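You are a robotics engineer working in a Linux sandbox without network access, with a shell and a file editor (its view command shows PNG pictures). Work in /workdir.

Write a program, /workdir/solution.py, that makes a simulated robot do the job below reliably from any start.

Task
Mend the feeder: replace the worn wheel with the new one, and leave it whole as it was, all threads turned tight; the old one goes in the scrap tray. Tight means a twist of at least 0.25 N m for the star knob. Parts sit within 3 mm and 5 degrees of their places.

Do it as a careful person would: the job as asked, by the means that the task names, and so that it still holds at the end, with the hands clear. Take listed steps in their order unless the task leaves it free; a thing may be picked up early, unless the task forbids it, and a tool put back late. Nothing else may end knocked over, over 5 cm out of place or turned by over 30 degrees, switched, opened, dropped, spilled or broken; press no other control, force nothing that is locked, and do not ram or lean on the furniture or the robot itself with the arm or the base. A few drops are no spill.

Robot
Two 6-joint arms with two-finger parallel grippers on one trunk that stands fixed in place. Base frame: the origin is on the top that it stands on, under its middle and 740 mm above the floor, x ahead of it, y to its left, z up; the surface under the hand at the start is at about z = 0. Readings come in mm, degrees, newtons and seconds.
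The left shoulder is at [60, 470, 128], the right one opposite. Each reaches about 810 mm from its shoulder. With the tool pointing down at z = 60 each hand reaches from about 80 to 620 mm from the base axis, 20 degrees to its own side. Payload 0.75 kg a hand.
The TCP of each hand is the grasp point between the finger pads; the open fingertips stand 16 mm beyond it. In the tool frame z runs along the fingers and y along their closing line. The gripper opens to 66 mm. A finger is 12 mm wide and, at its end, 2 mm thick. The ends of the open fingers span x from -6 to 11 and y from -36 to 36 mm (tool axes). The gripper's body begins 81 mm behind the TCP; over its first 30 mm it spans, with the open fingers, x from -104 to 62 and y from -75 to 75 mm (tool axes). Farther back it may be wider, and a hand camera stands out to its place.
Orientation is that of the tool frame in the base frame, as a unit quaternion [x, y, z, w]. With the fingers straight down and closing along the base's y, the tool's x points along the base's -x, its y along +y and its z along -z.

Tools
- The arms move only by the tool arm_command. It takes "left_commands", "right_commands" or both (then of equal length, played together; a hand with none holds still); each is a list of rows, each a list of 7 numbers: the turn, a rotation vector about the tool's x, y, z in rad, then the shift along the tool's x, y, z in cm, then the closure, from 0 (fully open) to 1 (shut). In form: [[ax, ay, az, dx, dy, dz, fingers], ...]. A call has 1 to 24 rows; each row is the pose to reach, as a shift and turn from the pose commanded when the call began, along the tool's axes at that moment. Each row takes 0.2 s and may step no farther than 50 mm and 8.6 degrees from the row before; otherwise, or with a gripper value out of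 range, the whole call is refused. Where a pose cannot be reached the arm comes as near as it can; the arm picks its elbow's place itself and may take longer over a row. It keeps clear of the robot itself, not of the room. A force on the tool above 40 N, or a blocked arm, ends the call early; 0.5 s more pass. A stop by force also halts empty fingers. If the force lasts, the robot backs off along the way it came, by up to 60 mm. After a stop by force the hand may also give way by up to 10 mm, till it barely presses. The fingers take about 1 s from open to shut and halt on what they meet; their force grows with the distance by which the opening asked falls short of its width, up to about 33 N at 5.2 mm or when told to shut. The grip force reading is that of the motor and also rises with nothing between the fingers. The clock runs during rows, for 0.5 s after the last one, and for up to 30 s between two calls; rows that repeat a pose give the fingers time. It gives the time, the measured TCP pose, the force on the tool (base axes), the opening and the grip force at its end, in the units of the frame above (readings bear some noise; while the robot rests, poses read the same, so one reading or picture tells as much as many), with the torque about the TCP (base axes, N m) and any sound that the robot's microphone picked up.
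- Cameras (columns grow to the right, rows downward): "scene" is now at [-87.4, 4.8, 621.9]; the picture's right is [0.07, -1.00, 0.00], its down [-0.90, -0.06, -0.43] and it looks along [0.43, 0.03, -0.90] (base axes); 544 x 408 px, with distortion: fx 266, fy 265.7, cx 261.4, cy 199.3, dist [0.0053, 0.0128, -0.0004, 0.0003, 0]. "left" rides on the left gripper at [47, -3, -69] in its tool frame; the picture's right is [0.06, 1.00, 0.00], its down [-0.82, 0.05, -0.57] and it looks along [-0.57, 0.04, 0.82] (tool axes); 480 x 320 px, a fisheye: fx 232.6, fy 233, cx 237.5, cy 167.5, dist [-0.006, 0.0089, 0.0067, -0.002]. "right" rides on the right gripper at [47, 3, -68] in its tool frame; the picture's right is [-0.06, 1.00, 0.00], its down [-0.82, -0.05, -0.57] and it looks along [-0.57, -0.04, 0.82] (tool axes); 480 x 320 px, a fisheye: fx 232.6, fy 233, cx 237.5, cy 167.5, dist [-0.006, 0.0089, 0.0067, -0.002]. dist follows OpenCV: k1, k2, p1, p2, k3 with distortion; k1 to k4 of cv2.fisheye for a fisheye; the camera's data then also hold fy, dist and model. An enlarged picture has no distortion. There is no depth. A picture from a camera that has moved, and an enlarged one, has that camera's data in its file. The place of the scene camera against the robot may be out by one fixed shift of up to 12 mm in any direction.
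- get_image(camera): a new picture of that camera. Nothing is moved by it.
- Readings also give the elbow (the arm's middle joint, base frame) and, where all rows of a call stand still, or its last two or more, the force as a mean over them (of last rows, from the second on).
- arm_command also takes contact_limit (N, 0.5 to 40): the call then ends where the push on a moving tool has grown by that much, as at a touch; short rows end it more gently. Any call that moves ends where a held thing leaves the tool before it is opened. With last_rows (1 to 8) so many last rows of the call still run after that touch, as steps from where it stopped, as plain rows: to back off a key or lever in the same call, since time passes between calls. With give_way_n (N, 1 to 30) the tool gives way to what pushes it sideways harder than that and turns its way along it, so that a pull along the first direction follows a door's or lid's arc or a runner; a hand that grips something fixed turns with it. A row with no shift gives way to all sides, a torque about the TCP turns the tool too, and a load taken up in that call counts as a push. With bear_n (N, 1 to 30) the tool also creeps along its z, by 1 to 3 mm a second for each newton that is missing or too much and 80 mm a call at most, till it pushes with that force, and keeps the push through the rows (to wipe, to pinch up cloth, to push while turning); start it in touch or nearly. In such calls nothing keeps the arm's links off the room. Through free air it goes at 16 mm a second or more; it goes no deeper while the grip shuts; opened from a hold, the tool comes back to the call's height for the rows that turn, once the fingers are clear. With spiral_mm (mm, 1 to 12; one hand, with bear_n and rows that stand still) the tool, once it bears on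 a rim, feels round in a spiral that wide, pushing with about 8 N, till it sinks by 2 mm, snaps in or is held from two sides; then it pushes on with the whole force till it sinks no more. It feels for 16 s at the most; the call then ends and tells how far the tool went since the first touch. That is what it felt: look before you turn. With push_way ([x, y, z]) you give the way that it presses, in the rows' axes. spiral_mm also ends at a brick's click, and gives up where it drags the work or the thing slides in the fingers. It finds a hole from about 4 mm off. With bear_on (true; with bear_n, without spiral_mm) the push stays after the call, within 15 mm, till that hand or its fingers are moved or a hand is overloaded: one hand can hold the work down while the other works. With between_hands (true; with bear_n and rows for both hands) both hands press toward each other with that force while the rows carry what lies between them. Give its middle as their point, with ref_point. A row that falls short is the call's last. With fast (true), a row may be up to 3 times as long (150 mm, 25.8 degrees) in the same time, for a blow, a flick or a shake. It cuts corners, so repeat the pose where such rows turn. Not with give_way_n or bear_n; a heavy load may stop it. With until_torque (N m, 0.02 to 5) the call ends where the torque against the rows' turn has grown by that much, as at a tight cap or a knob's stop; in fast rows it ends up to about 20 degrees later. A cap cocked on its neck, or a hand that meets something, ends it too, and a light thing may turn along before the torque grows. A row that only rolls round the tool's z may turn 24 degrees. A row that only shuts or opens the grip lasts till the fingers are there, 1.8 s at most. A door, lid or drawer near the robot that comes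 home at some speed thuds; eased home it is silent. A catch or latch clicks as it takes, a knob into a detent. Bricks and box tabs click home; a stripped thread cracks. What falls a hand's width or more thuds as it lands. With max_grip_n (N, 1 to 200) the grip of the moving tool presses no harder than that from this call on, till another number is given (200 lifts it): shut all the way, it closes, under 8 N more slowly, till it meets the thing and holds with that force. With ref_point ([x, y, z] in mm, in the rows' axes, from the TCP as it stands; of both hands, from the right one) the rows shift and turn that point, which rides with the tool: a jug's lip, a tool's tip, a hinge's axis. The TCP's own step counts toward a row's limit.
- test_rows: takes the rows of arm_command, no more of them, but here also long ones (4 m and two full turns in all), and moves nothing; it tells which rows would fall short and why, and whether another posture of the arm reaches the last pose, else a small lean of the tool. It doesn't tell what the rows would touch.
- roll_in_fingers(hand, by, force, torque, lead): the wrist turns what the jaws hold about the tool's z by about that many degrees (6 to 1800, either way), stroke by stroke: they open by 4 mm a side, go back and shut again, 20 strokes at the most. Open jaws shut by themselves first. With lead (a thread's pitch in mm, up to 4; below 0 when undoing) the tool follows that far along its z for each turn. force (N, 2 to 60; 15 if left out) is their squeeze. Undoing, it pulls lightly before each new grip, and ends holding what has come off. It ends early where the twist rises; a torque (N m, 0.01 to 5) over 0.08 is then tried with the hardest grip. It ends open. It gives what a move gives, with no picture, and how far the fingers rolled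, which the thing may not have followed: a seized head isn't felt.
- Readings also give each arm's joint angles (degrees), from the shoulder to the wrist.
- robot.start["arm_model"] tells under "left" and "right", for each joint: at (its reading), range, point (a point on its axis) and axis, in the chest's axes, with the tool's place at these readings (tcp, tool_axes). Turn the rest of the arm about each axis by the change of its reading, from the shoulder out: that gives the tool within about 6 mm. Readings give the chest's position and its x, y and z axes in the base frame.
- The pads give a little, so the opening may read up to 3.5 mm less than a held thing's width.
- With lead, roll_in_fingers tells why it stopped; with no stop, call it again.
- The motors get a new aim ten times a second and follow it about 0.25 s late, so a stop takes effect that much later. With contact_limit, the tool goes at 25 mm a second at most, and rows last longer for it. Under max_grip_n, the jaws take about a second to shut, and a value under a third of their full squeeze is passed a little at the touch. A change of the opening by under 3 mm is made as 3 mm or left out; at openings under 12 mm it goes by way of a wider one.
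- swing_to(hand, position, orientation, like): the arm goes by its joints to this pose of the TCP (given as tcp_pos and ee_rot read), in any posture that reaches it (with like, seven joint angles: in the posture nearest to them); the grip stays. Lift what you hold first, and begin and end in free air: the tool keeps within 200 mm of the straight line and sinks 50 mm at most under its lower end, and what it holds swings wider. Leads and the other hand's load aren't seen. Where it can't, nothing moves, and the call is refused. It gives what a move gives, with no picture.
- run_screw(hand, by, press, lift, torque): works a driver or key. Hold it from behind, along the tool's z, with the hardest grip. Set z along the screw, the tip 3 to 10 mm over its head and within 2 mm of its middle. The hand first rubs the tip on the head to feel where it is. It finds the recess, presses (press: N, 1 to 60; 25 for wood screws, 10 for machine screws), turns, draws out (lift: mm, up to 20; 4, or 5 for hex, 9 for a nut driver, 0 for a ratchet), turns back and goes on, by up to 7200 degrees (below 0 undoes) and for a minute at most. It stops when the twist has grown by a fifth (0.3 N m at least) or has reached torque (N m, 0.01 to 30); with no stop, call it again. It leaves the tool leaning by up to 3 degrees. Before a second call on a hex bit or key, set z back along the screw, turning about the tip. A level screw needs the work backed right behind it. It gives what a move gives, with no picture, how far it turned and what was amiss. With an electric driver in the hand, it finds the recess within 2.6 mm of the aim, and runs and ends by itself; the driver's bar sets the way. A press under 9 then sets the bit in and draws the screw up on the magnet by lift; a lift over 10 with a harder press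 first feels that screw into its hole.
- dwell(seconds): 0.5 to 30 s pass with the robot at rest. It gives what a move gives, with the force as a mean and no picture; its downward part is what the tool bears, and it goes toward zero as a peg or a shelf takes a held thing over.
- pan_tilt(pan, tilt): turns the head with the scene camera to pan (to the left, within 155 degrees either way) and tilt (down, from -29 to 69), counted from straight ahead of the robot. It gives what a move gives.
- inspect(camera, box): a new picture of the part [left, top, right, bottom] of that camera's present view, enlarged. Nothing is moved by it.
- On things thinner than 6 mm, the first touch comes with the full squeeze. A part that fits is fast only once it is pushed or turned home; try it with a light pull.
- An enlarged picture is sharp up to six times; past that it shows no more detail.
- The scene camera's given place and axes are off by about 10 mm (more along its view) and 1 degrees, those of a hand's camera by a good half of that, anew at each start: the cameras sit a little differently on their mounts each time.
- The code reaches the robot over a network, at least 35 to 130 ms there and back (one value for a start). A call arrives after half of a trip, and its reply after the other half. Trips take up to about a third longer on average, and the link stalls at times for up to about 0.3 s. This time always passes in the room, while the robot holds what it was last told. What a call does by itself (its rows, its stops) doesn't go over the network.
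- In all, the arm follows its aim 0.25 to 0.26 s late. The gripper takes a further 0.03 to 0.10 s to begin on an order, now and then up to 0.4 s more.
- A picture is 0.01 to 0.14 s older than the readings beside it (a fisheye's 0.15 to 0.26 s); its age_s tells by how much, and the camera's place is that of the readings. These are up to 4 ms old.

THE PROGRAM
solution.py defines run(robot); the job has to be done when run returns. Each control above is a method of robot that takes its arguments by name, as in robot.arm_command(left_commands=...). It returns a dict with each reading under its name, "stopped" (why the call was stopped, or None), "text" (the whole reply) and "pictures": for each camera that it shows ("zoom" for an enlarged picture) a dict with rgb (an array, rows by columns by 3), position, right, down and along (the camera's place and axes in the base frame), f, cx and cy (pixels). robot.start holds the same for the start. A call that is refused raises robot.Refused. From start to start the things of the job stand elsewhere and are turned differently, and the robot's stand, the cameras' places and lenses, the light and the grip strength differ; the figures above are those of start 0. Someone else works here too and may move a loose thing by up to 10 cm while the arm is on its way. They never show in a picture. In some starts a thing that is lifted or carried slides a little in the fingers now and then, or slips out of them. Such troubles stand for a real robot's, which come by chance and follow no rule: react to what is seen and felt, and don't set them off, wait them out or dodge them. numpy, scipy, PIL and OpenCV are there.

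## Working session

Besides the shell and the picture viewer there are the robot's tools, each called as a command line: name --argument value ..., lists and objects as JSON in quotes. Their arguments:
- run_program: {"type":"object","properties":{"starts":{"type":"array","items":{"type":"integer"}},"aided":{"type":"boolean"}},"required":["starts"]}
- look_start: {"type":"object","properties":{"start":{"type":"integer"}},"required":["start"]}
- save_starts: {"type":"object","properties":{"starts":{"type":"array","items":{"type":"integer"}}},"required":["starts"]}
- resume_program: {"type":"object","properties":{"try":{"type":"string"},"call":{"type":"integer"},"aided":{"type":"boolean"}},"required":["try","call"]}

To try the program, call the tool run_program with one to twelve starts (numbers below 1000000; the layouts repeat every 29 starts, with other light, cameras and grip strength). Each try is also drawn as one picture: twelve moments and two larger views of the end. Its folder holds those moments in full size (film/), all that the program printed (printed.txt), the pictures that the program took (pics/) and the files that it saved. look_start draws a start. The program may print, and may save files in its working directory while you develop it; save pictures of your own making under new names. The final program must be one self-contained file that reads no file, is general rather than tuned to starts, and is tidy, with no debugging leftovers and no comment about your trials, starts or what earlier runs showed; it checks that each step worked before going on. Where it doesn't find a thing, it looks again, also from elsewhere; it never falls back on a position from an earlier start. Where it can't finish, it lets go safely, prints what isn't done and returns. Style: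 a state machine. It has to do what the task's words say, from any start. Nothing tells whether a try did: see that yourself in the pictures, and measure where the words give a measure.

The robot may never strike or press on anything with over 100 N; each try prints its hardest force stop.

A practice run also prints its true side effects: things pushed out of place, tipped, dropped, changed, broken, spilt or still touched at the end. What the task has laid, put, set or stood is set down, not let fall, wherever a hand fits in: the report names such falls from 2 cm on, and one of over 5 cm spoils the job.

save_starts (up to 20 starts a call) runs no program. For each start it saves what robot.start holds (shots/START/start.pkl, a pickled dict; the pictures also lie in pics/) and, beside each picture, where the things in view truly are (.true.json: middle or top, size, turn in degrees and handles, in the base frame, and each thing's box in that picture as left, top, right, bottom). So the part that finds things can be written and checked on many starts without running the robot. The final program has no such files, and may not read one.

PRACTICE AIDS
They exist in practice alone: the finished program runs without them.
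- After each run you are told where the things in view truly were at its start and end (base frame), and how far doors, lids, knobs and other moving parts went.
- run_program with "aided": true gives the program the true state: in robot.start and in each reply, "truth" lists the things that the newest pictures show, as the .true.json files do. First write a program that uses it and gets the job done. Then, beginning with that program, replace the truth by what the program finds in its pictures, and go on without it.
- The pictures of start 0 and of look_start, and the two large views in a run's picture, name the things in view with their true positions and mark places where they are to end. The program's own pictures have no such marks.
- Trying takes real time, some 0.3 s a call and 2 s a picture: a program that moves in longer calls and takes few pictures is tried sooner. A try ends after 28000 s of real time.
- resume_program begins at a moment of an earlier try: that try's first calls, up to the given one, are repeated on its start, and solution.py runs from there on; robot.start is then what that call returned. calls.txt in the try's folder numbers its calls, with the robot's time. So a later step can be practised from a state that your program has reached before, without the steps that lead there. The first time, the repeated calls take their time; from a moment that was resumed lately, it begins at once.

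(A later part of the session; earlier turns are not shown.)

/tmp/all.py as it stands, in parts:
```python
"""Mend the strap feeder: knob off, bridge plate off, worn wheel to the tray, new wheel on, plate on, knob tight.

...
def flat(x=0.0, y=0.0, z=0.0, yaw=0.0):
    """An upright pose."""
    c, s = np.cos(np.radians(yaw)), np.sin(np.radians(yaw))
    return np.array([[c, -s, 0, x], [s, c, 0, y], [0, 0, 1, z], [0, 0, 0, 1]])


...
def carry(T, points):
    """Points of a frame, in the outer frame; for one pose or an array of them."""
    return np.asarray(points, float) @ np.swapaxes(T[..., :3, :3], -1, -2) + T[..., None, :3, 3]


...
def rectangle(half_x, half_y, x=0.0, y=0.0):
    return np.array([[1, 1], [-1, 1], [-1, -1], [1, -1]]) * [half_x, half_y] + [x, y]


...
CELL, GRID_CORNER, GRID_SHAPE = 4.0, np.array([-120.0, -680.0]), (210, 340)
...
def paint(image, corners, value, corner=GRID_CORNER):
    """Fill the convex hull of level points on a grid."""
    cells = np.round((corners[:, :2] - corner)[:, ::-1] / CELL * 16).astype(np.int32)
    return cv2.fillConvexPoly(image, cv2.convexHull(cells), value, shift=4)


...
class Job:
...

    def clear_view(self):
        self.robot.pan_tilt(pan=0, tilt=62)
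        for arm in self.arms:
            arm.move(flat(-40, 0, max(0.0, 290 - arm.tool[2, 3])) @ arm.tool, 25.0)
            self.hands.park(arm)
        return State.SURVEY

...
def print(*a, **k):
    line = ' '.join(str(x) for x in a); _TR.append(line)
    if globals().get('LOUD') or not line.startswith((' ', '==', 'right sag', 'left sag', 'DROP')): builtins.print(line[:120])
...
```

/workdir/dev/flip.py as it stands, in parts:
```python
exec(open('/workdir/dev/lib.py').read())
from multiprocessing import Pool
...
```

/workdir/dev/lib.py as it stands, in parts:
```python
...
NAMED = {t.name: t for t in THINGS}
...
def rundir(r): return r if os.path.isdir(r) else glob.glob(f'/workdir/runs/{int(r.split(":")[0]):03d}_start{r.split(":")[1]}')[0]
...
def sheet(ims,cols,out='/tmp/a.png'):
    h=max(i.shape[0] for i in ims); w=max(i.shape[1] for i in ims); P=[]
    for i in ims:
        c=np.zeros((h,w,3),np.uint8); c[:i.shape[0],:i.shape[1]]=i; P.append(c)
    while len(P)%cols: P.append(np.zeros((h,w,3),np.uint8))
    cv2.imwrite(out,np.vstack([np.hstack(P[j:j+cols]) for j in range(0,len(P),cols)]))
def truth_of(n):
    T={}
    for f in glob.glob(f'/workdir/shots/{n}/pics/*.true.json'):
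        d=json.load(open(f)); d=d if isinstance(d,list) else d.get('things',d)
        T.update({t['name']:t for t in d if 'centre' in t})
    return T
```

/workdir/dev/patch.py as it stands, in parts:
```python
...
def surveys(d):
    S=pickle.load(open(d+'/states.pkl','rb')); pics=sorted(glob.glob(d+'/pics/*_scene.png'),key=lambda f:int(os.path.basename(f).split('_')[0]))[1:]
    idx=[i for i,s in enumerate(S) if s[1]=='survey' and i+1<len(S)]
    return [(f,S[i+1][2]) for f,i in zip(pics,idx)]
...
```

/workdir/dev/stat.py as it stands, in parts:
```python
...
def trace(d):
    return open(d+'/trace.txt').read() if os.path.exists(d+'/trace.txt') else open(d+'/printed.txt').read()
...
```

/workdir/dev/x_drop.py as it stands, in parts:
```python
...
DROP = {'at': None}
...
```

```bash
cd /workdir; cat > dev/tr.sh <<'E'
#!/bin/bash
# usage: tr.sh run start [pattern]
grep -E "${3:-DROP|TRUE|Could|trouble|GAVE|STOPPED|SOUND|spot_for|Traceback}" /workdir/runs/$(printf %03d $1)_start$2/trace.txt | sed -n '/DROP/,$p' | cut -c1-${W:-150}
E
chmod +x dev/tr.sh; for s in 0 2; do echo "# $s"; dev/tr.sh 22 $s; done; sed -n '/DROP/,$p' runs/022_start0/trace.txt | head -50 | cut -c1-220
```

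```text
# 0
DROP [326] star knob from [ 152. -130.   81.]
 TRUE [338] star knob None SEEN [ 180. -199.    5.] 178 next RESCUE
   [364] spot_for star knob [  72.   -216.     26.91  -40.  ] None tilt 148 lean 32
 TRUE [387] star knob ([81.0, -215.0, 10.0], 180) SEEN [  75. -223.    2.] 178 next RESCUE
   [415] spot_for star knob [ 152.   -184.     27.49  -88.69] None tilt 139 lean 40
 TRUE [437] star knob None SEEN [ 162. -185.    2.] 178 next RESCUE
   [456] STOPPED stopped in row 1 (right hand): the force on the tool passed its limit at 45 N (the readings are from after the stop); the commanded p
Could not pick up a fallen part: stopped in row 1 (right hand): the force on the tool passed its limit at 45 N (the readings are from after the stop);
 TRUE [470] star knob ([166.0, -179.0, 10.0], 180) SEEN [ 162. -186.    1.] 178 next RESCUE
   [499] spot_for star knob [  72.   -232.     26.72   22.07] None tilt 148 lean 32
 TRUE [524] star knob None SEEN [  84. -228.   10.] 180 next RESCUE
   [551] spot_for star knob [ 168.   -200.     26.95    2.45] None tilt 147 lean 32
 TRUE [576] star knob None SEEN [ 177. -202.    6.] 179 next RESCUE
   [595] STOPPED stopped in row 1 (right hand): the force on the tool passed its limit at 40 N (the readings are from after the stop); the commanded p
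Could not pick up a fallen part: stopped in row 1 (right hand): the force on the tool passed its limit at 40 N (the readings are from after the stop);
 TRUE [609] star knob ([184.0, -196.0, 10.0], 180) SEEN [ 178. -201.    4.] 178 next RESCUE
   [628] STOPPED stopped in row 1 (right hand): the force on the tool passed its limit at 50 N (the readings are from after the stop); the commanded p
Could not pick up a fallen part: stopped in row 1 (right hand): the force on the tool passed its limit at 50 N (the readings are from after the stop);
GAVE UP on star knob
# 2
DROP [318] star knob from [ 195. -182.   71.]
 TRUE [329] star knob ([109.0, -211.0, 10.0], 0) SEEN [449.  37.  17.] 177 next RESCUE
Could not pick up a fallen part: the star knob is not where it was
 TRUE [349] star knob ([109.0, -211.0, 10.0], 0) SEEN [ 135. -208.   10.] 0 next SCRAP_WHEEL
   [368] STOPPED stopped in row 5 (right hand): the held thing left the tool; the commanded pose is now the measured one
DROP [368] new wheel from [250. -88.  88.]
 TRUE [382] new wheel ([193.0, -256.0, 12.0], 0) SEEN [ 219. -251.   12.] 0 next SCRAP_WHEEL
DROP [405] bridge plate from [ 251. -104.  101.]
 TRUE [430] bridge plate ([212.0, -297.0, 33.0], 13) SEEN [ 237. -291.   36.] 14 next RESCUE
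   [455] spot_for bridge plate [  72. -152.    0.   60.] None tilt 0 lean 1
 TRUE [481] bridge plate ([46.0, -159.0, 13.0], 0) SEEN [  71. -157.   12.] 0 next SCRAP_WHEEL
DROP [512] worn wheel from [154.  46.  82.]
 TRUE [525] worn wheel ([150.0, 6.0, 12.0], 0) SEEN [172.  10.  12.] 0 next SCRAP_WHEEL
DROP [545] star knob from [ 183. -186.   66.]
 TRUE [558] star knob ([141.0, -201.0, 10.0], 0) SEEN [ 166. -198.   10.] 0 next SCRAP_WHEEL
DROP [578] new wheel from [ 224. -209.  101.]
 TRUE [594] star knob ([141.0, -196.0, 10.0], 0) SEEN [ 168. -194.    7.] 174 next RESCUE
 TRUE [594] new wheel ([133.0, -224.0, 26.0], 140) SEEN [ 158. -219.   26.] 40 next RESCUE
   [631] spot_for new wheel [ 232. -328.    0.  -20.] None tilt 0 lean 20
 TRUE [654] new wheel None SEEN [ 235. -328.   12.] 0 next SCRAP_WHEEL
DROP [674] bridge plate from [ 233. -101.  101.]
 TRUE [698] bridge plate None SEEN None None next SEARCH
Could not pick up a fallen part: the bridge plate is not where it was
 TRUE [758] bridge plate None SEEN None None next SEARCH
GAVE UP on bridge plate
DROP [326] star knob from [ 152. -130.   81.]
== [326] recover  t=471s
== [329] survey  t=474s
   [331] travel right [ 240.2 -479.2  230.   180. ] miss [ 0.93 -1.41  0.12 -0.14 -0.3  -0.29] lean 0 q [-1. 92. -4.] J7 -3 stretch 353 gap 52.6
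    [333] #63 scene sees feeder 0.97/317 off [-0.03  0.06  0.01  0.    0.    0.01] sd [0.22 0.09 0.39 0.12 0.12 0.07] exp 10.0 0.5s
   [333] find feeder True [170.78  -9.9    0.   -96.06] tilt 0
    [334] #64 scene sees scrap tray 0.91/186 off [-3.59 -3.89  9.15 -0.17 -0.25 -0.  ] sd [0.41 0.44 0.78 0.17 0.18 0.08] exp 10.0 0.4s
   [334] find scrap tray True [158.91 257.86   0.    89.41] tilt 0
    [335] #65 scene sees new wheel 1.00/160 off [-0.51  0.26  0.92 -0.15  0.1  -0.01] sd [0.99 0.52 1.6  0.55 0.58 1.64] exp 10.0 0.2s
   [335] find new wheel True [ 258.83 -180.83    0.    -39.99] tilt 0
    [336] #66 scene sees bridge plate 0.99/229 off [-1.54  1.46  3.17  0.7   0.46 -0.  ] sd [1.13 1.09 2.25 0.52 0.45 0.22] exp 10.0 0.4s
   [336] find bridge plate True [ 216.68 -294.99    0.     -0.45] tilt 0
    [337] #67 scene sees star knob 0.98/143 off [   4.1    -3.6    14.58 -167.83   64.69    2.77] sd [1.42 1.02 3.26 0.81 0.95 0.81] exp 10.0 0.4s
   [337] find star knob True [ 180.1  -199.6    14.58  -42.17] tilt 178
 TRUE [338] star knob None SEEN [ 180. -199.    5.] 178 next RESCUE
== [338] rescue  t=487s
   [341] travel right [ 179.22 -199.22   80.64  -24.16] miss [-1.19 -0.2  -1.22 -0.22 -0.04  0.04] lean 2 q [  1.  58. -94.] J7 -92 stretch 339 gap 49.5
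    [342] #68 right sees star knob 0.93/125 off [-4.08  2.17  2.52 -1.6  -2.91  0.34] sd [0.21 0.14 0.55 0.54 0.54 0.59] exp 10.3 0.2s
   [343] travel right [ 173.11 -194.98   47.01  -41.82] miss [-0.8  -0.49 -1.98 -0.38  0.06 -0.01] lean 1 q [ -3.  52. -71.] J7 -69 stretch 327 gap 49.5
    [344] #69 right sees star knob 0.86/114 off [ 0.39  0.07  0.99 -0.19  0.25 -0.04] sd [0.15 0.15 0.48 0.54 0.51 0.59] exp 6.7 0.2s
   [345] settle right [ 0.34 -0.04 -1.47 -0.06  0.02 -0.18] F [ 1.3 -0.1  3.6]
   [353] slide right left 1.6 push 8 [-0.09 -1.01 -1.59 -0.4   0.09 -0.22] F [ 0.5  2.  15.2] drag [5.  3.9 5.7] [3.1 2.8 3.2]
   [357] settle right [-0.78 -0.71 -1.8  -0.25  0.16 -0.22] F [0.6 3.1 5. ]
   [363] slide right left -1.1 push 16 [ 0.88 -0.41 -1.09 -0.45  0.1  -0.07] F [-0.4  1.  -5.1] drag [5.7 5.4 5.1] [3.1 2.8 3.2]
    [364] #70 right sees star knob 0.76/87 off [-0.59  0.48 -1.6  -0.16 -0.39 -0.  ] sd [0.16 0.16 0.33 0.55 0.53 0.62] exp 2.0 0.4s
   [364] see_load [   2.21   -0.04    2.42 -179.86    0.01   -0.62] -0.0 gap 36.7
   [364] spot_for star knob [  72.   -216.     26.91  -40.  ] None tilt 148 lean 32
   [365] travel right [  71.57 -215.59   45.69  -40.  ] miss [-0.21 -1.96 -0.12 -0.45 -0.13  0.24] lean 32 q [-21.  74. -31.] J7 -28 stretch 348 gap 36.7
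    [366] #71 right sees star knob 0.71/76 off [ 0.04 -0.09 -0.12  0.34  0.02  0.01] sd [0.12 0.11 0.36 0.62 0.62 0.49] exp 2.0 0.3s
   [366] see_load [   2.22   -0.08    2.28 -179.64    0.39   -0.25] -0.1 gap 36.7
   [375] slide right left 12.1 push 5 [  0.58  -0.71 -12.11  -0.3   -0.03  -0.23] F [-1.2  1.5 11.2] drag [5.7 5.4 5.1] [3.4 3.2 3.6]
== [378] survey  t=539s
   [380] travel right [ 240.2 -479.2  230.   180. ] miss [ 1.62 -0.92 -1.74 -0.04  0.05 -0.52] lean 0 q [-1. 93. -4.] J7 -3 stretch 353 gap 46.8
    [382] #72 scene sees feeder 0.97/316 off [-0.04  0.06  0.01  0.    0.    0.01] sd [0.22 0.09 0.39 0.12 0.12 0.07] exp 10.0 0.5s
   [382] find feeder True [170.78  -9.9    0.   -96.06] tilt 0
    [383] #73 scene sees scrap tray 0.92/187 off [-3.58 -3.88  9.12 -0.17 -0.25  0.  ] sd [0.41 0.44 0.78 0.17 0.18 0.08] exp 10.0 0.5s
   [383] find scrap tray True [158.91 257.85   0.    89.41] tilt 0
    [384] #74 scene sees new wheel 1.00/160 off [-0.52  0.26  0.94 -0.15  0.1  -0.01] sd [0.99 0.52 1.59 0.55 0.58 1.64] exp 10.0 0.2s
   [384] find new wheel True [ 258.83 -180.83    0.    -40.  ] tilt 0
    [385] #75 scene sees bridge plate 0.99/229 off [-1.54  1.46  3.17  0.7   0.46 -0.01] sd [1.13 1.09 2.24 0.51 0.45 0.22] exp 10.0 0.5s
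   [385] find bridge plate True [ 216.68 -294.99    0.     -0.45] tilt 0
    [386] #76 scene sees star knob 0.95/141 off [   3.17   -2.96   11.72 -170.75  -51.79    0.98] sd [0.8  1.06 2.98 0.77 0.79 0.74] exp 10.0 0.3s
   [386] find star knob True [  75.17 -222.96   11.72   33.75] tilt 178
 TRUE [387] star knob ([81.0, -215.0, 10.0], 180) SEEN [  75. -223.    2.] 178 next RESCUE
== [387] rescue  t=552s
   [390] travel right [  74.72 -221.98   77.78  -56.25] miss [ 0.28 -2.43 -1.47 -0.35 -0.19  0.16] lean 2 q [  0.  56. -41.] J7 -39 stretch 294 gap 49.9
    [391] #77 right sees star knob 0.86/126 off [-3.49  4.46  5.89 -2.77 -2.01  0.25] sd [0.14 0.19 0.55 0.53 0.52 0.56] exp 11.1 0.3s
   [392] travel right [  69.5  -215.25   47.51  -56.01] miss [ 0.57 -1.57 -2.07 -0.59  0.09 -0.01] lean 1 q [ -3.  52. -37.] J7 -34 stretch 292 gap 49.9
    [393] #78 right sees star knob 0.77/118 off [ 0.06 -0.1   1.    0.02  0.46  0.82] sd [0.11 0.16 0.45 0.58 0.52 0.54] exp 7.8 0.2s
   [395] settle right [ 0.65 -0.14 -0.25 -0.12 -0.11 -0.24] F [0.2 2.6 2.8]
```

```bash
cd /workdir; sed -n '/\[438\] rescue/,/Could not/p;/\[437\] rescue/,/Could not/p' runs/022_start0/trace.txt | cut -c1-200 | head -20; echo; W=130 dev/tr.sh 22 1 | head -12;  sed -n '/DROP/,$p' runs/022_start1/trace.txt | sed -n '/rescue/,/Could not/p' | head -12| cut -c1-200; echo; sed -n '/DROP/,/TRUE/p' runs/022_start2/trace.txt | grep -m12 "star knob" | cut -c1-170
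```

```text
== [437] rescue  t=626s
   [440] travel right [ 165.83 -188.9    77.31  130.1 ] miss [ 0.6   1.28 -0.29 -0.1  -0.09 -0.32] lean 2 q [  1.  57. 115.] J7 117 stretch 337 gap 50.3
    [441] #86 right sees star knob 0.76/107 off [-3.64  1.58  4.97 -0.07 -1.4   0.39] sd [0.14 0.15 0.59 0.5  0.64 0.6 ] exp 11.4 0.3s
   [442] travel right [ 159.87 -187.01   46.34  112.51] miss [-0.99  0.12 -2.86 -0.55 -0.09 -0.21] lean 2 q [ -0.  50. 135.] J7 137 stretch 324 gap 50.3
    [443] #87 right sees star knob 0.84/130 off [-0.46 -0.07  1.5   0.43  0.8   0.18] sd [0.1  0.17 0.42 0.53 0.48 0.48] exp 8.1 0.2s
   [444] settle right [ 0.77 -0.35 -2.65 -0.18  0.21 -0.13] F [-1.6  1.7  3.7]
   [451] slide right left 2.0 push 8 [-0.7   0.44 -2.02  0.03  0.14 -0.38] F [ -0.1 -10.4  15.8] drag [5.7 5.8 4.1] [3.4 2.7 5.8]
   [455] settle right [-0.6   0.43 -1.91 -0.13  0.1  -0.38] F [ 1.4 -9.6 31.6]
   [456] STOPPED stopped in row 1 (right hand): the force on the tool passed its limit at 45 N (the readings are from after the stop); the commanded pose is now the measured one
Could not pick up a fallen part: stopped in row 1 (right hand): the force on the tool passed its limit at 45 N (the readings are from after the stop); the commanded pose is now the measured one

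DROP [320] star knob from [ 343. -104.  101.]
 TRUE [331] star knob ([369.0, -141.0, 10.0], 180) SEEN [ 362. -154.    2.] 177 next RESCUE
   [361] spot_for star knob [ 344.   -248.     26.86  179.3 ] None tilt 148 lean 32
 TRUE [388] star knob None SEEN [ 346. -246.    3.] 177 next RESCUE
Could not pick up a fallen part: the fingers met something beside the star knob
 TRUE [415] star knob None SEEN [ 346. -246.    4.] 177 next RESCUE
   [443] spot_for star knob [ 296.   -328.     26.69   20.36] None tilt 147 lean 32
 TRUE [465] star knob ([310.0, -319.0, 10.0], 180) SEEN [ 300. -332.    5.] 177 next RESCUE
Could not pick up a fallen part: the fingers met something beside the star knob
 TRUE [490] star knob ([310.0, -319.0, 10.0], 180) SEEN [ 300. -332.    5.] 177 next RESCUE
Could not pick up a fallen part: the fingers met something beside the star knob
 TRUE [514] star knob ([310.0, -319.0, 10.0], 180) SEEN [ 300. -332.    4.] 177 next RESCUE
== [331] rescue  t=525s
   [334] travel right [ 364.24 -152.18   77.99  -78.3 ] miss [-0.53  1.84  0.45 -0.08 -0.18  0.32] lean 3 q [  1.  75. -58.] J7 -58 stretch 490 gap 49.2
    [335] #68 right sees star knob 0.80/127 off [-6.85  3.63  6.4  -2.33 -2.93 -0.09] sd [0.11 0.19 0.46 0.51 0.5  0.49] exp 9.9 0.3s
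   [336] travel right [ 354.34 -146.6    48.3   -78.38] miss [-0.98 -0.76 -1.49 -0.25  0.16 -0.08] lean 1 q [ -3.  69. -54.] J7 -53 stretch 478 gap 49.2
    [337] #69 right sees star knob 0.77/109 off [ 0.45 -0.38  0.1  -0.1   0.48 -0.45] sd [0.1  0.17 0.42 0.51 0.6  0.6 ] exp 5.9 0.2s
   [339] settle right [ 0.12 -0.26  0.48  0.02  0.18 -0.  ] F [-2.  -1.1  2. ]
   [347] slide right left 2.2 push 8 [-0.97 -0.47 -2.17 -0.35  0.28  0.28] F [ 2.8  2.2 13.2] drag [5.2 5.8 5.3] [3.3 3.4 2.5]
   [351] settle right [-0.86 -0.28 -2.25 -0.27  0.2   0.27] F [-1.1 -2.6 16.7]
   [360] slide right left -0.7 push 16 [-0.55  0.35 -0.72 -0.05  0.13  0.13] F [-1.1  0.3 -5.7] drag [4.5 5.3 5.7] [3.3 3.4 2.5]
    [361] #70 right sees star knob 0.63/75 off [-0.08 -0.06 -1.91 -0.28 -0.28  0.81] sd [0.12 0.18 0.3  0.5  0.62 0.67] exp 2.0 0.4s
   [361] see_load [  3.    -0.09   2.09 103.66 147.     0.61] 54.8 gap 36.3
   [361] spot_for star knob [ 344.   -248.     26.86  179.3 ] None tilt 148 lean 32

DROP [318] star knob from [ 195. -182.   71.]
    [328] #67 scene sees star knob 0.56/73 off [  -2.53   -3.14   27.05 -173.7   -46.24    4.85] sd [5.12 0.4  5.99 1.95 1.68 2.27] exp 10.0 0.3s
   [328] find star knob True [449.47  36.86  27.05  29.84] tilt 177
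 TRUE [329] star knob ([109.0, -211.0, 10.0], 0) SEEN [449.  37.  17.] 177 next RESCUE
    [381] #83 scene sees star knob 0.99/136 off [ 0.3  -0.41 -1.53 -0.39  1.03 -0.09] sd [1.37 1.39 3.58 1.42 1.5  1.04] exp 10.0 0.2s
   [381] find star knob True [ 134.35 -208.09    0.     -7.61] tilt 0
    [429] #105 scene sees star knob 1.00/137 off [ 1.47 -1.45 -3.8  -0.56  0.44  0.02] sd [1.28 1.29 3.43 1.4  1.46 1.03] exp 10.0 0.2s
   [429] find star knob True [ 134.57 -208.22    0.     -7.59] tilt 0
    [524] #124 scene sees star knob 1.00/137 off [ 1.35 -1.37 -3.66 -0.52  0.53 -0.08] sd [1.29 1.31 3.45 1.4  1.45 1.03] exp 10.0 0.2s
   [524] find star knob True [ 134.53 -208.19    0.     -7.65] tilt 0
DROP [545] star knob from [ 183. -186.   66.]
    [557] #133 scene sees star knob 0.96/139 off [ 4.4  -3.24 -5.27 -0.02 -0.7   2.83] sd [1.48 1.25 3.56 1.44 1.41 1.03] exp 10.0 0.3s
```

```bash
cd /workdir; python3 - <<'E'
import pickle,cv2,numpy as np
S=pickle.load(open('runs/022_start2/shots.pkl','rb'))
ims=[S[0]['whole']['rgb'],S[-1]['whole']['rgb']]
cv2.imwrite('/tmp/a.png',cv2.resize(np.hstack(ims)[...,::-1],None,fx=1.4,fy=1.4,interpolation=cv2.INTER_CUBIC))
E
```

```text
(no output)
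```

View /tmp/a.png

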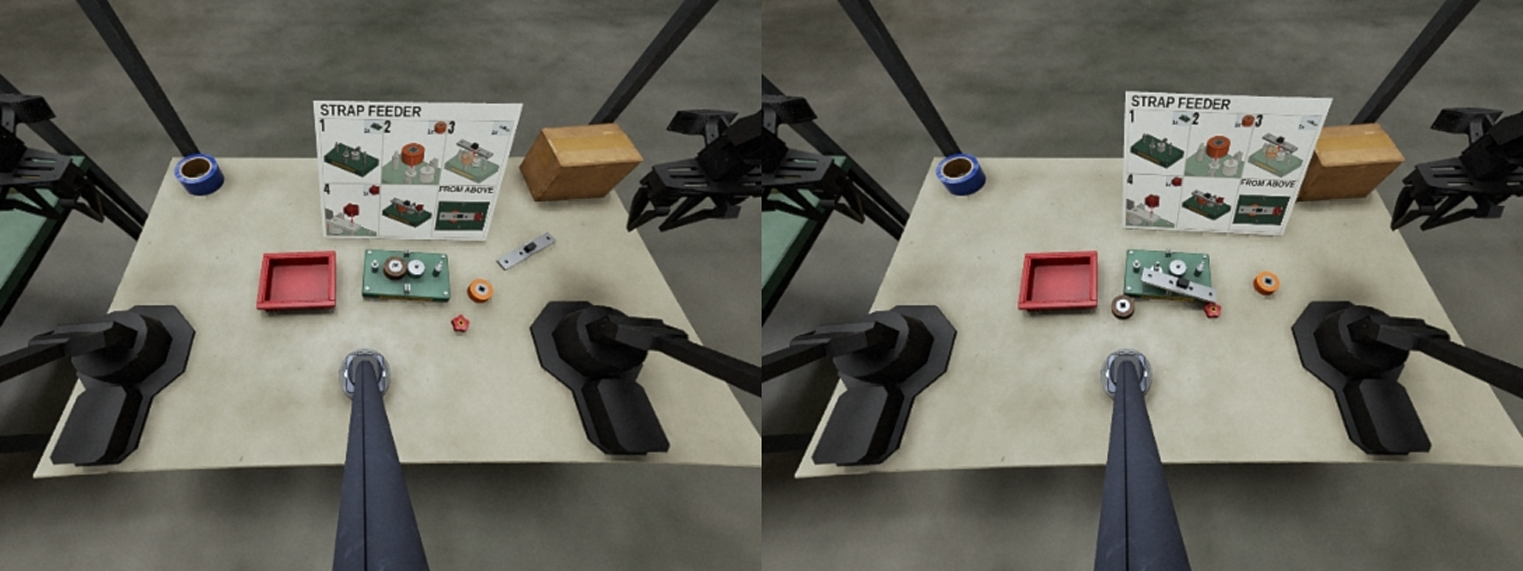

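```bash
cd /workdir; sed -n '/DROP/,$p' runs/022_start2/trace.txt | sed -n '/rescue/,/Could not/p' | head -8| cut -c1-200; echo; sed -n '/DROP \[674/,/TRUE/p' runs/022_start2/trace.txt | grep "plate" | cut -c1-170;  sed -n '/TRUE \[698/,$p' runs/022_start2/trace.txt | grep -v BAD | cut -c1-170 | head -20; python3 - <<'E'
import pickle,cv2,numpy as np
S=pickle.load(open('/workdir/runs/022_start2/shots.pkl','rb'))
print([(s['call'],s['truth'].get('leaflet',{}).get('centre')) for s in S])
E
```

```text
== [329] rescue  t=478s
   [330] travel left [306. 408. 100. 180.] miss [ 1.6  -0.7  -1.5   0.11  0.34 -0.23] lean 0 q [ 0. 64. 14.] J7 -14 stretch 305 gap 66.1
    #68 fingers 1.00/132 [ 53.47  -6.16 -79.74]
   [334] travel left [423.38  40.69  88.75  -5.87] miss [-2.02 -3.91 -0.65  0.3   0.02 -0.53] lean 17 q [ -13.   67. -128.] J7 128 stretch 539 gap 49.7
    [335] #69 left sees star knob 0.04/3 BAD off [-7.24 -9.96  0.65  0.25  0.63 14.39] sd [ 1.54  2.48 12.95  4.78  4.95  4.9 ] exp 21.2 0.2s
    [336] #70 left sees star knob 0.03/4 BAD off [-19.51 -20.31  38.48 154.1   90.31 -11.4 ] sd [2.29 2.85 9.32 4.74 4.54 4.67] exp 24.1 0.6s
   [337] find star knob False None tilt 0
Could not pick up a fallen part: the star knob is not where it was

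DROP [674] bridge plate from [ 233. -101.  101.]
    [685] #167 scene sees bridge plate 1.00/12 BAD off [-7.87 -2.07 -4.23  0.31  0.17  6.89] sd [ 8.95  6.24 17.37  4.87  4.87  2.15] exp 10.0 0.2s
    [686] #168 scene sees bridge plate 0.20/45 BAD off [  13.48    8.1    14.21   -3.36    0.78 -174.77] sd [2.73 0.73 2.97 1.28 1.92 1.24] exp 10.0 0.6s
    [687] #169 scene sees bridge plate 0.38/86 BAD off [-8.45  8.89 -3.09 -0.62 -1.21  2.72] sd [ 8.73  5.26 11.25  2.96  1.51  2.26] exp 10.0 0.5s
    [688] #170 scene sees bridge plate 0.40/92 BAD off [ -11.2   -13.81  -25.48   -0.58   -1.52 -172.83] sd [0.8  0.39 4.74 3.03 1.99 0.13] exp 10.0 0.5s
    [689] #171 scene sees bridge plate 0.28/62 BAD off [-1.44 -7.04 -6.18 -0.37  0.44  2.74] sd [9.01 6.17 9.15 1.37 2.76 1.31] exp 10.0 0.5s
    [690] #172 scene sees bridge plate 0.03/4 BAD off [-1.19 -0.44 -1.19 -0.22  0.22 -5.42] sd [ 7.46  5.8  16.04  4.53  4.6   3.18] exp 10.0 0.5s
    [691] #173 scene sees bridge plate 0.88/14 BAD off [ 20.89  -8.9  -31.1   -1.11  35.38 -11.5 ] sd [ 9.71  6.09 17.46  3.76  4.58  2.83] exp 10.0 22.2s
    [692] #174 scene sees bridge plate 0.33/56 BAD off [  -1.46   28.63   12.19    6.75 -113.89   -8.13] sd [3.05 2.49 7.65 4.32 0.62 1.9 ] exp 10.0 29.8s
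    [693] #175 scene sees bridge plate 0.00/0 BAD off [ 17.75  -2.   -48.4   -6.51  16.79  -6.35] sd [20. 20. 20.  5.  5.  5.] exp 10.0 21.9s
    [694] #176 scene sees bridge plate 0.94/15 BAD off [ 20.11  -8.94 -32.81   9.09  33.07  -1.53] sd [ 9.31  6.19 17.42  3.55  3.96  2.67] exp 10.0 21.3s
    [695] #177 scene sees bridge plate 0.41/87 BAD off [ -8.29  15.93 -21.09  21.39 108.05 -15.26] sd [4.5  1.68 5.88 2.14 2.43 1.56] exp 10.0 31.9s
    [696] #178 scene sees bridge plate 0.74/121 off [ 29.85 -20.04 -72.45   4.93  43.08   5.51] sd [6.47 3.83 8.73 2.12 0.48 1.63] exp 10.0 30.6s
   [696] find bridge plate False None tilt 0
 TRUE [698] bridge plate None SEEN None None next SEARCH
 TRUE [698] bridge plate None SEEN None None next SEARCH
== [698] search  t=1419s
   [699] travel right [ 170. -300.  190. -180.] miss [-2.61 -0.19 -1.28 -0.31  0.16  0.06] lean 0 q [-2. 85. 60.] J7 57 stretch 323 gap 41.3
   [706] find bridge plate False None tilt 0
   [707] travel right [ 300. -300.  190.  -90.] miss [ 1.14  1.75  0.81  0.26 -0.09  0.05] lean 0 q [ -2.  81. -55.] J7 -55 stretch 374 gap 41.3
   [717] find bridge plate False None tilt 0
   [718] travel right [ 280. -110.  190.  -45.] miss [-0.37  2.39  1.36  0.41 -0.29  0.18] lean 0 q [ -2.  84. -77.] J7 -76 stretch 481 gap 41.3
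    [720] #195 right sees bridge plate 0.66/60 off [  10.18   -4.58   23.18   -8.09    2.14 -177.63] sd [0.5  0.25 0.81 0.97 1.59 0.58] exp 10.0 0.5s
   [720] find bridge plate True [ 190.18 -116.58   23.18  -93.87] tilt 5
== [720] rescue  t=1694s
   [723] travel right [ 202.41 -114.48  120.54  176.22] miss [-1.65 -0.91 -1.65 -0.16  0.08 -0.04] lean 5 q [ 4. 70. 68.] J7 67 stretch 420 gap 35.3
   [735] find bridge plate False None tilt 0
Could not pick up a fallen part: the bridge plate is not where it was
== [735] recover  t=1879s
== [738] survey  t=1895s
   [739] travel right [ 239.9 -479.6  230.   180. ] miss [ 1.04 -0.58  2.6   0.24 -0.32 -0.07] lean 0 q [-2. 95. -9.] J7 -3 stretch 336 gap 47.2
    [741] #207 scene sees feeder 0.83/273 off [-0.   -0.12  0.02 -0.    0.01  0.01] sd [0.34 0.14 0.52 0.14 0.14 0.09] exp 10.0 0.6s
   [741] find feeder True [253.09 -94.23   0.   -93.52] tilt 0
    [742] #208 scene sees scrap tray 0.97/197 off [-0.56 -0.28  1.22 -1.08 -2.58  0.04] sd [0.57 0.38 0.91 0.32 0.22 0.15] exp 10.0 0.5s
   [742] find scrap tray True [230.68 153.14   0.    91.97] tilt 0
[(329, None), (349, [459.0, -212.0, 133.0]), (382, [459.0, -212.0, 133.0]), (430, [460.0, -210.0, 133.0]), (481, [460.0, -210.0, 133.0]), (525, [460.0, -210.0, 133.0]), (558, [460.0, -210.0, 133.0]), (594, [460.0, -210.0, 133.0]), (654, None), (698, None), (758, None)]
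```

```bash
cd /workdir; cat > dev/maps.py <<'E'
exec(open('/workdir/dev/lib.py').read())
ims=[]
for r in sys.argv[1:]:
    S=pickle.load(open(rundir(r)+'/states.pkl','rb')); sn=[s for s in S if s[1] not in('clear_view','survey')][0][2]
    bare=np.unpackbits(sn['bare'])[:GRID_SHAPE[0]*GRID_SHAPE[1]].reshape(GRID_SHAPE); cl=sn['clutter'].astype(float)
    im=np.dstack([bare*120,bare*120,np.clip(cl*2.0,0,255)]).astype(np.uint8)
    t=truth_of(int(r.split(':')[1])%29); F=sn['poses']['feeder']; d=F[:2,3]-t['strap feeder']['centre'][:2]
    for k,T in sn['poses'].items(): paint(im,carry(T,NAMED[k].bounds),(0,200,0))
    if 'leaflet' in t:
        L=t['leaflet']; paint(im,carry(flat(*(L['centre'][:2]+d),0,L['yaw']),np.c_[rectangle(L['size'][0]/2,3),np.zeros(4)]),(0,255,255))
    im=im[::-1,::-1].copy(); cv2.putText(im,r,(4,200),0,0.5,(255,255,255),1); ims.append(im)
print(t.get('leaflet'))
sheet(ims,4)
E
python3 dev/maps.py 22:0 22:1 22:2 20:18 20:20 20:25 20:27 20:28 20:32 20:33 20:34 20:35 19:7 19:16 19:17 19:19
```

```text
{'name': 'leaflet', 'centre': [552.0, -9.0, 133.0], 'size': [420.0, 193.0, 265.0], 'yaw': -86.0, 'tilt': 0, 'foot_top_z': [0.0, 265.0], 'box': [30, 127, 325, 369]}
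```

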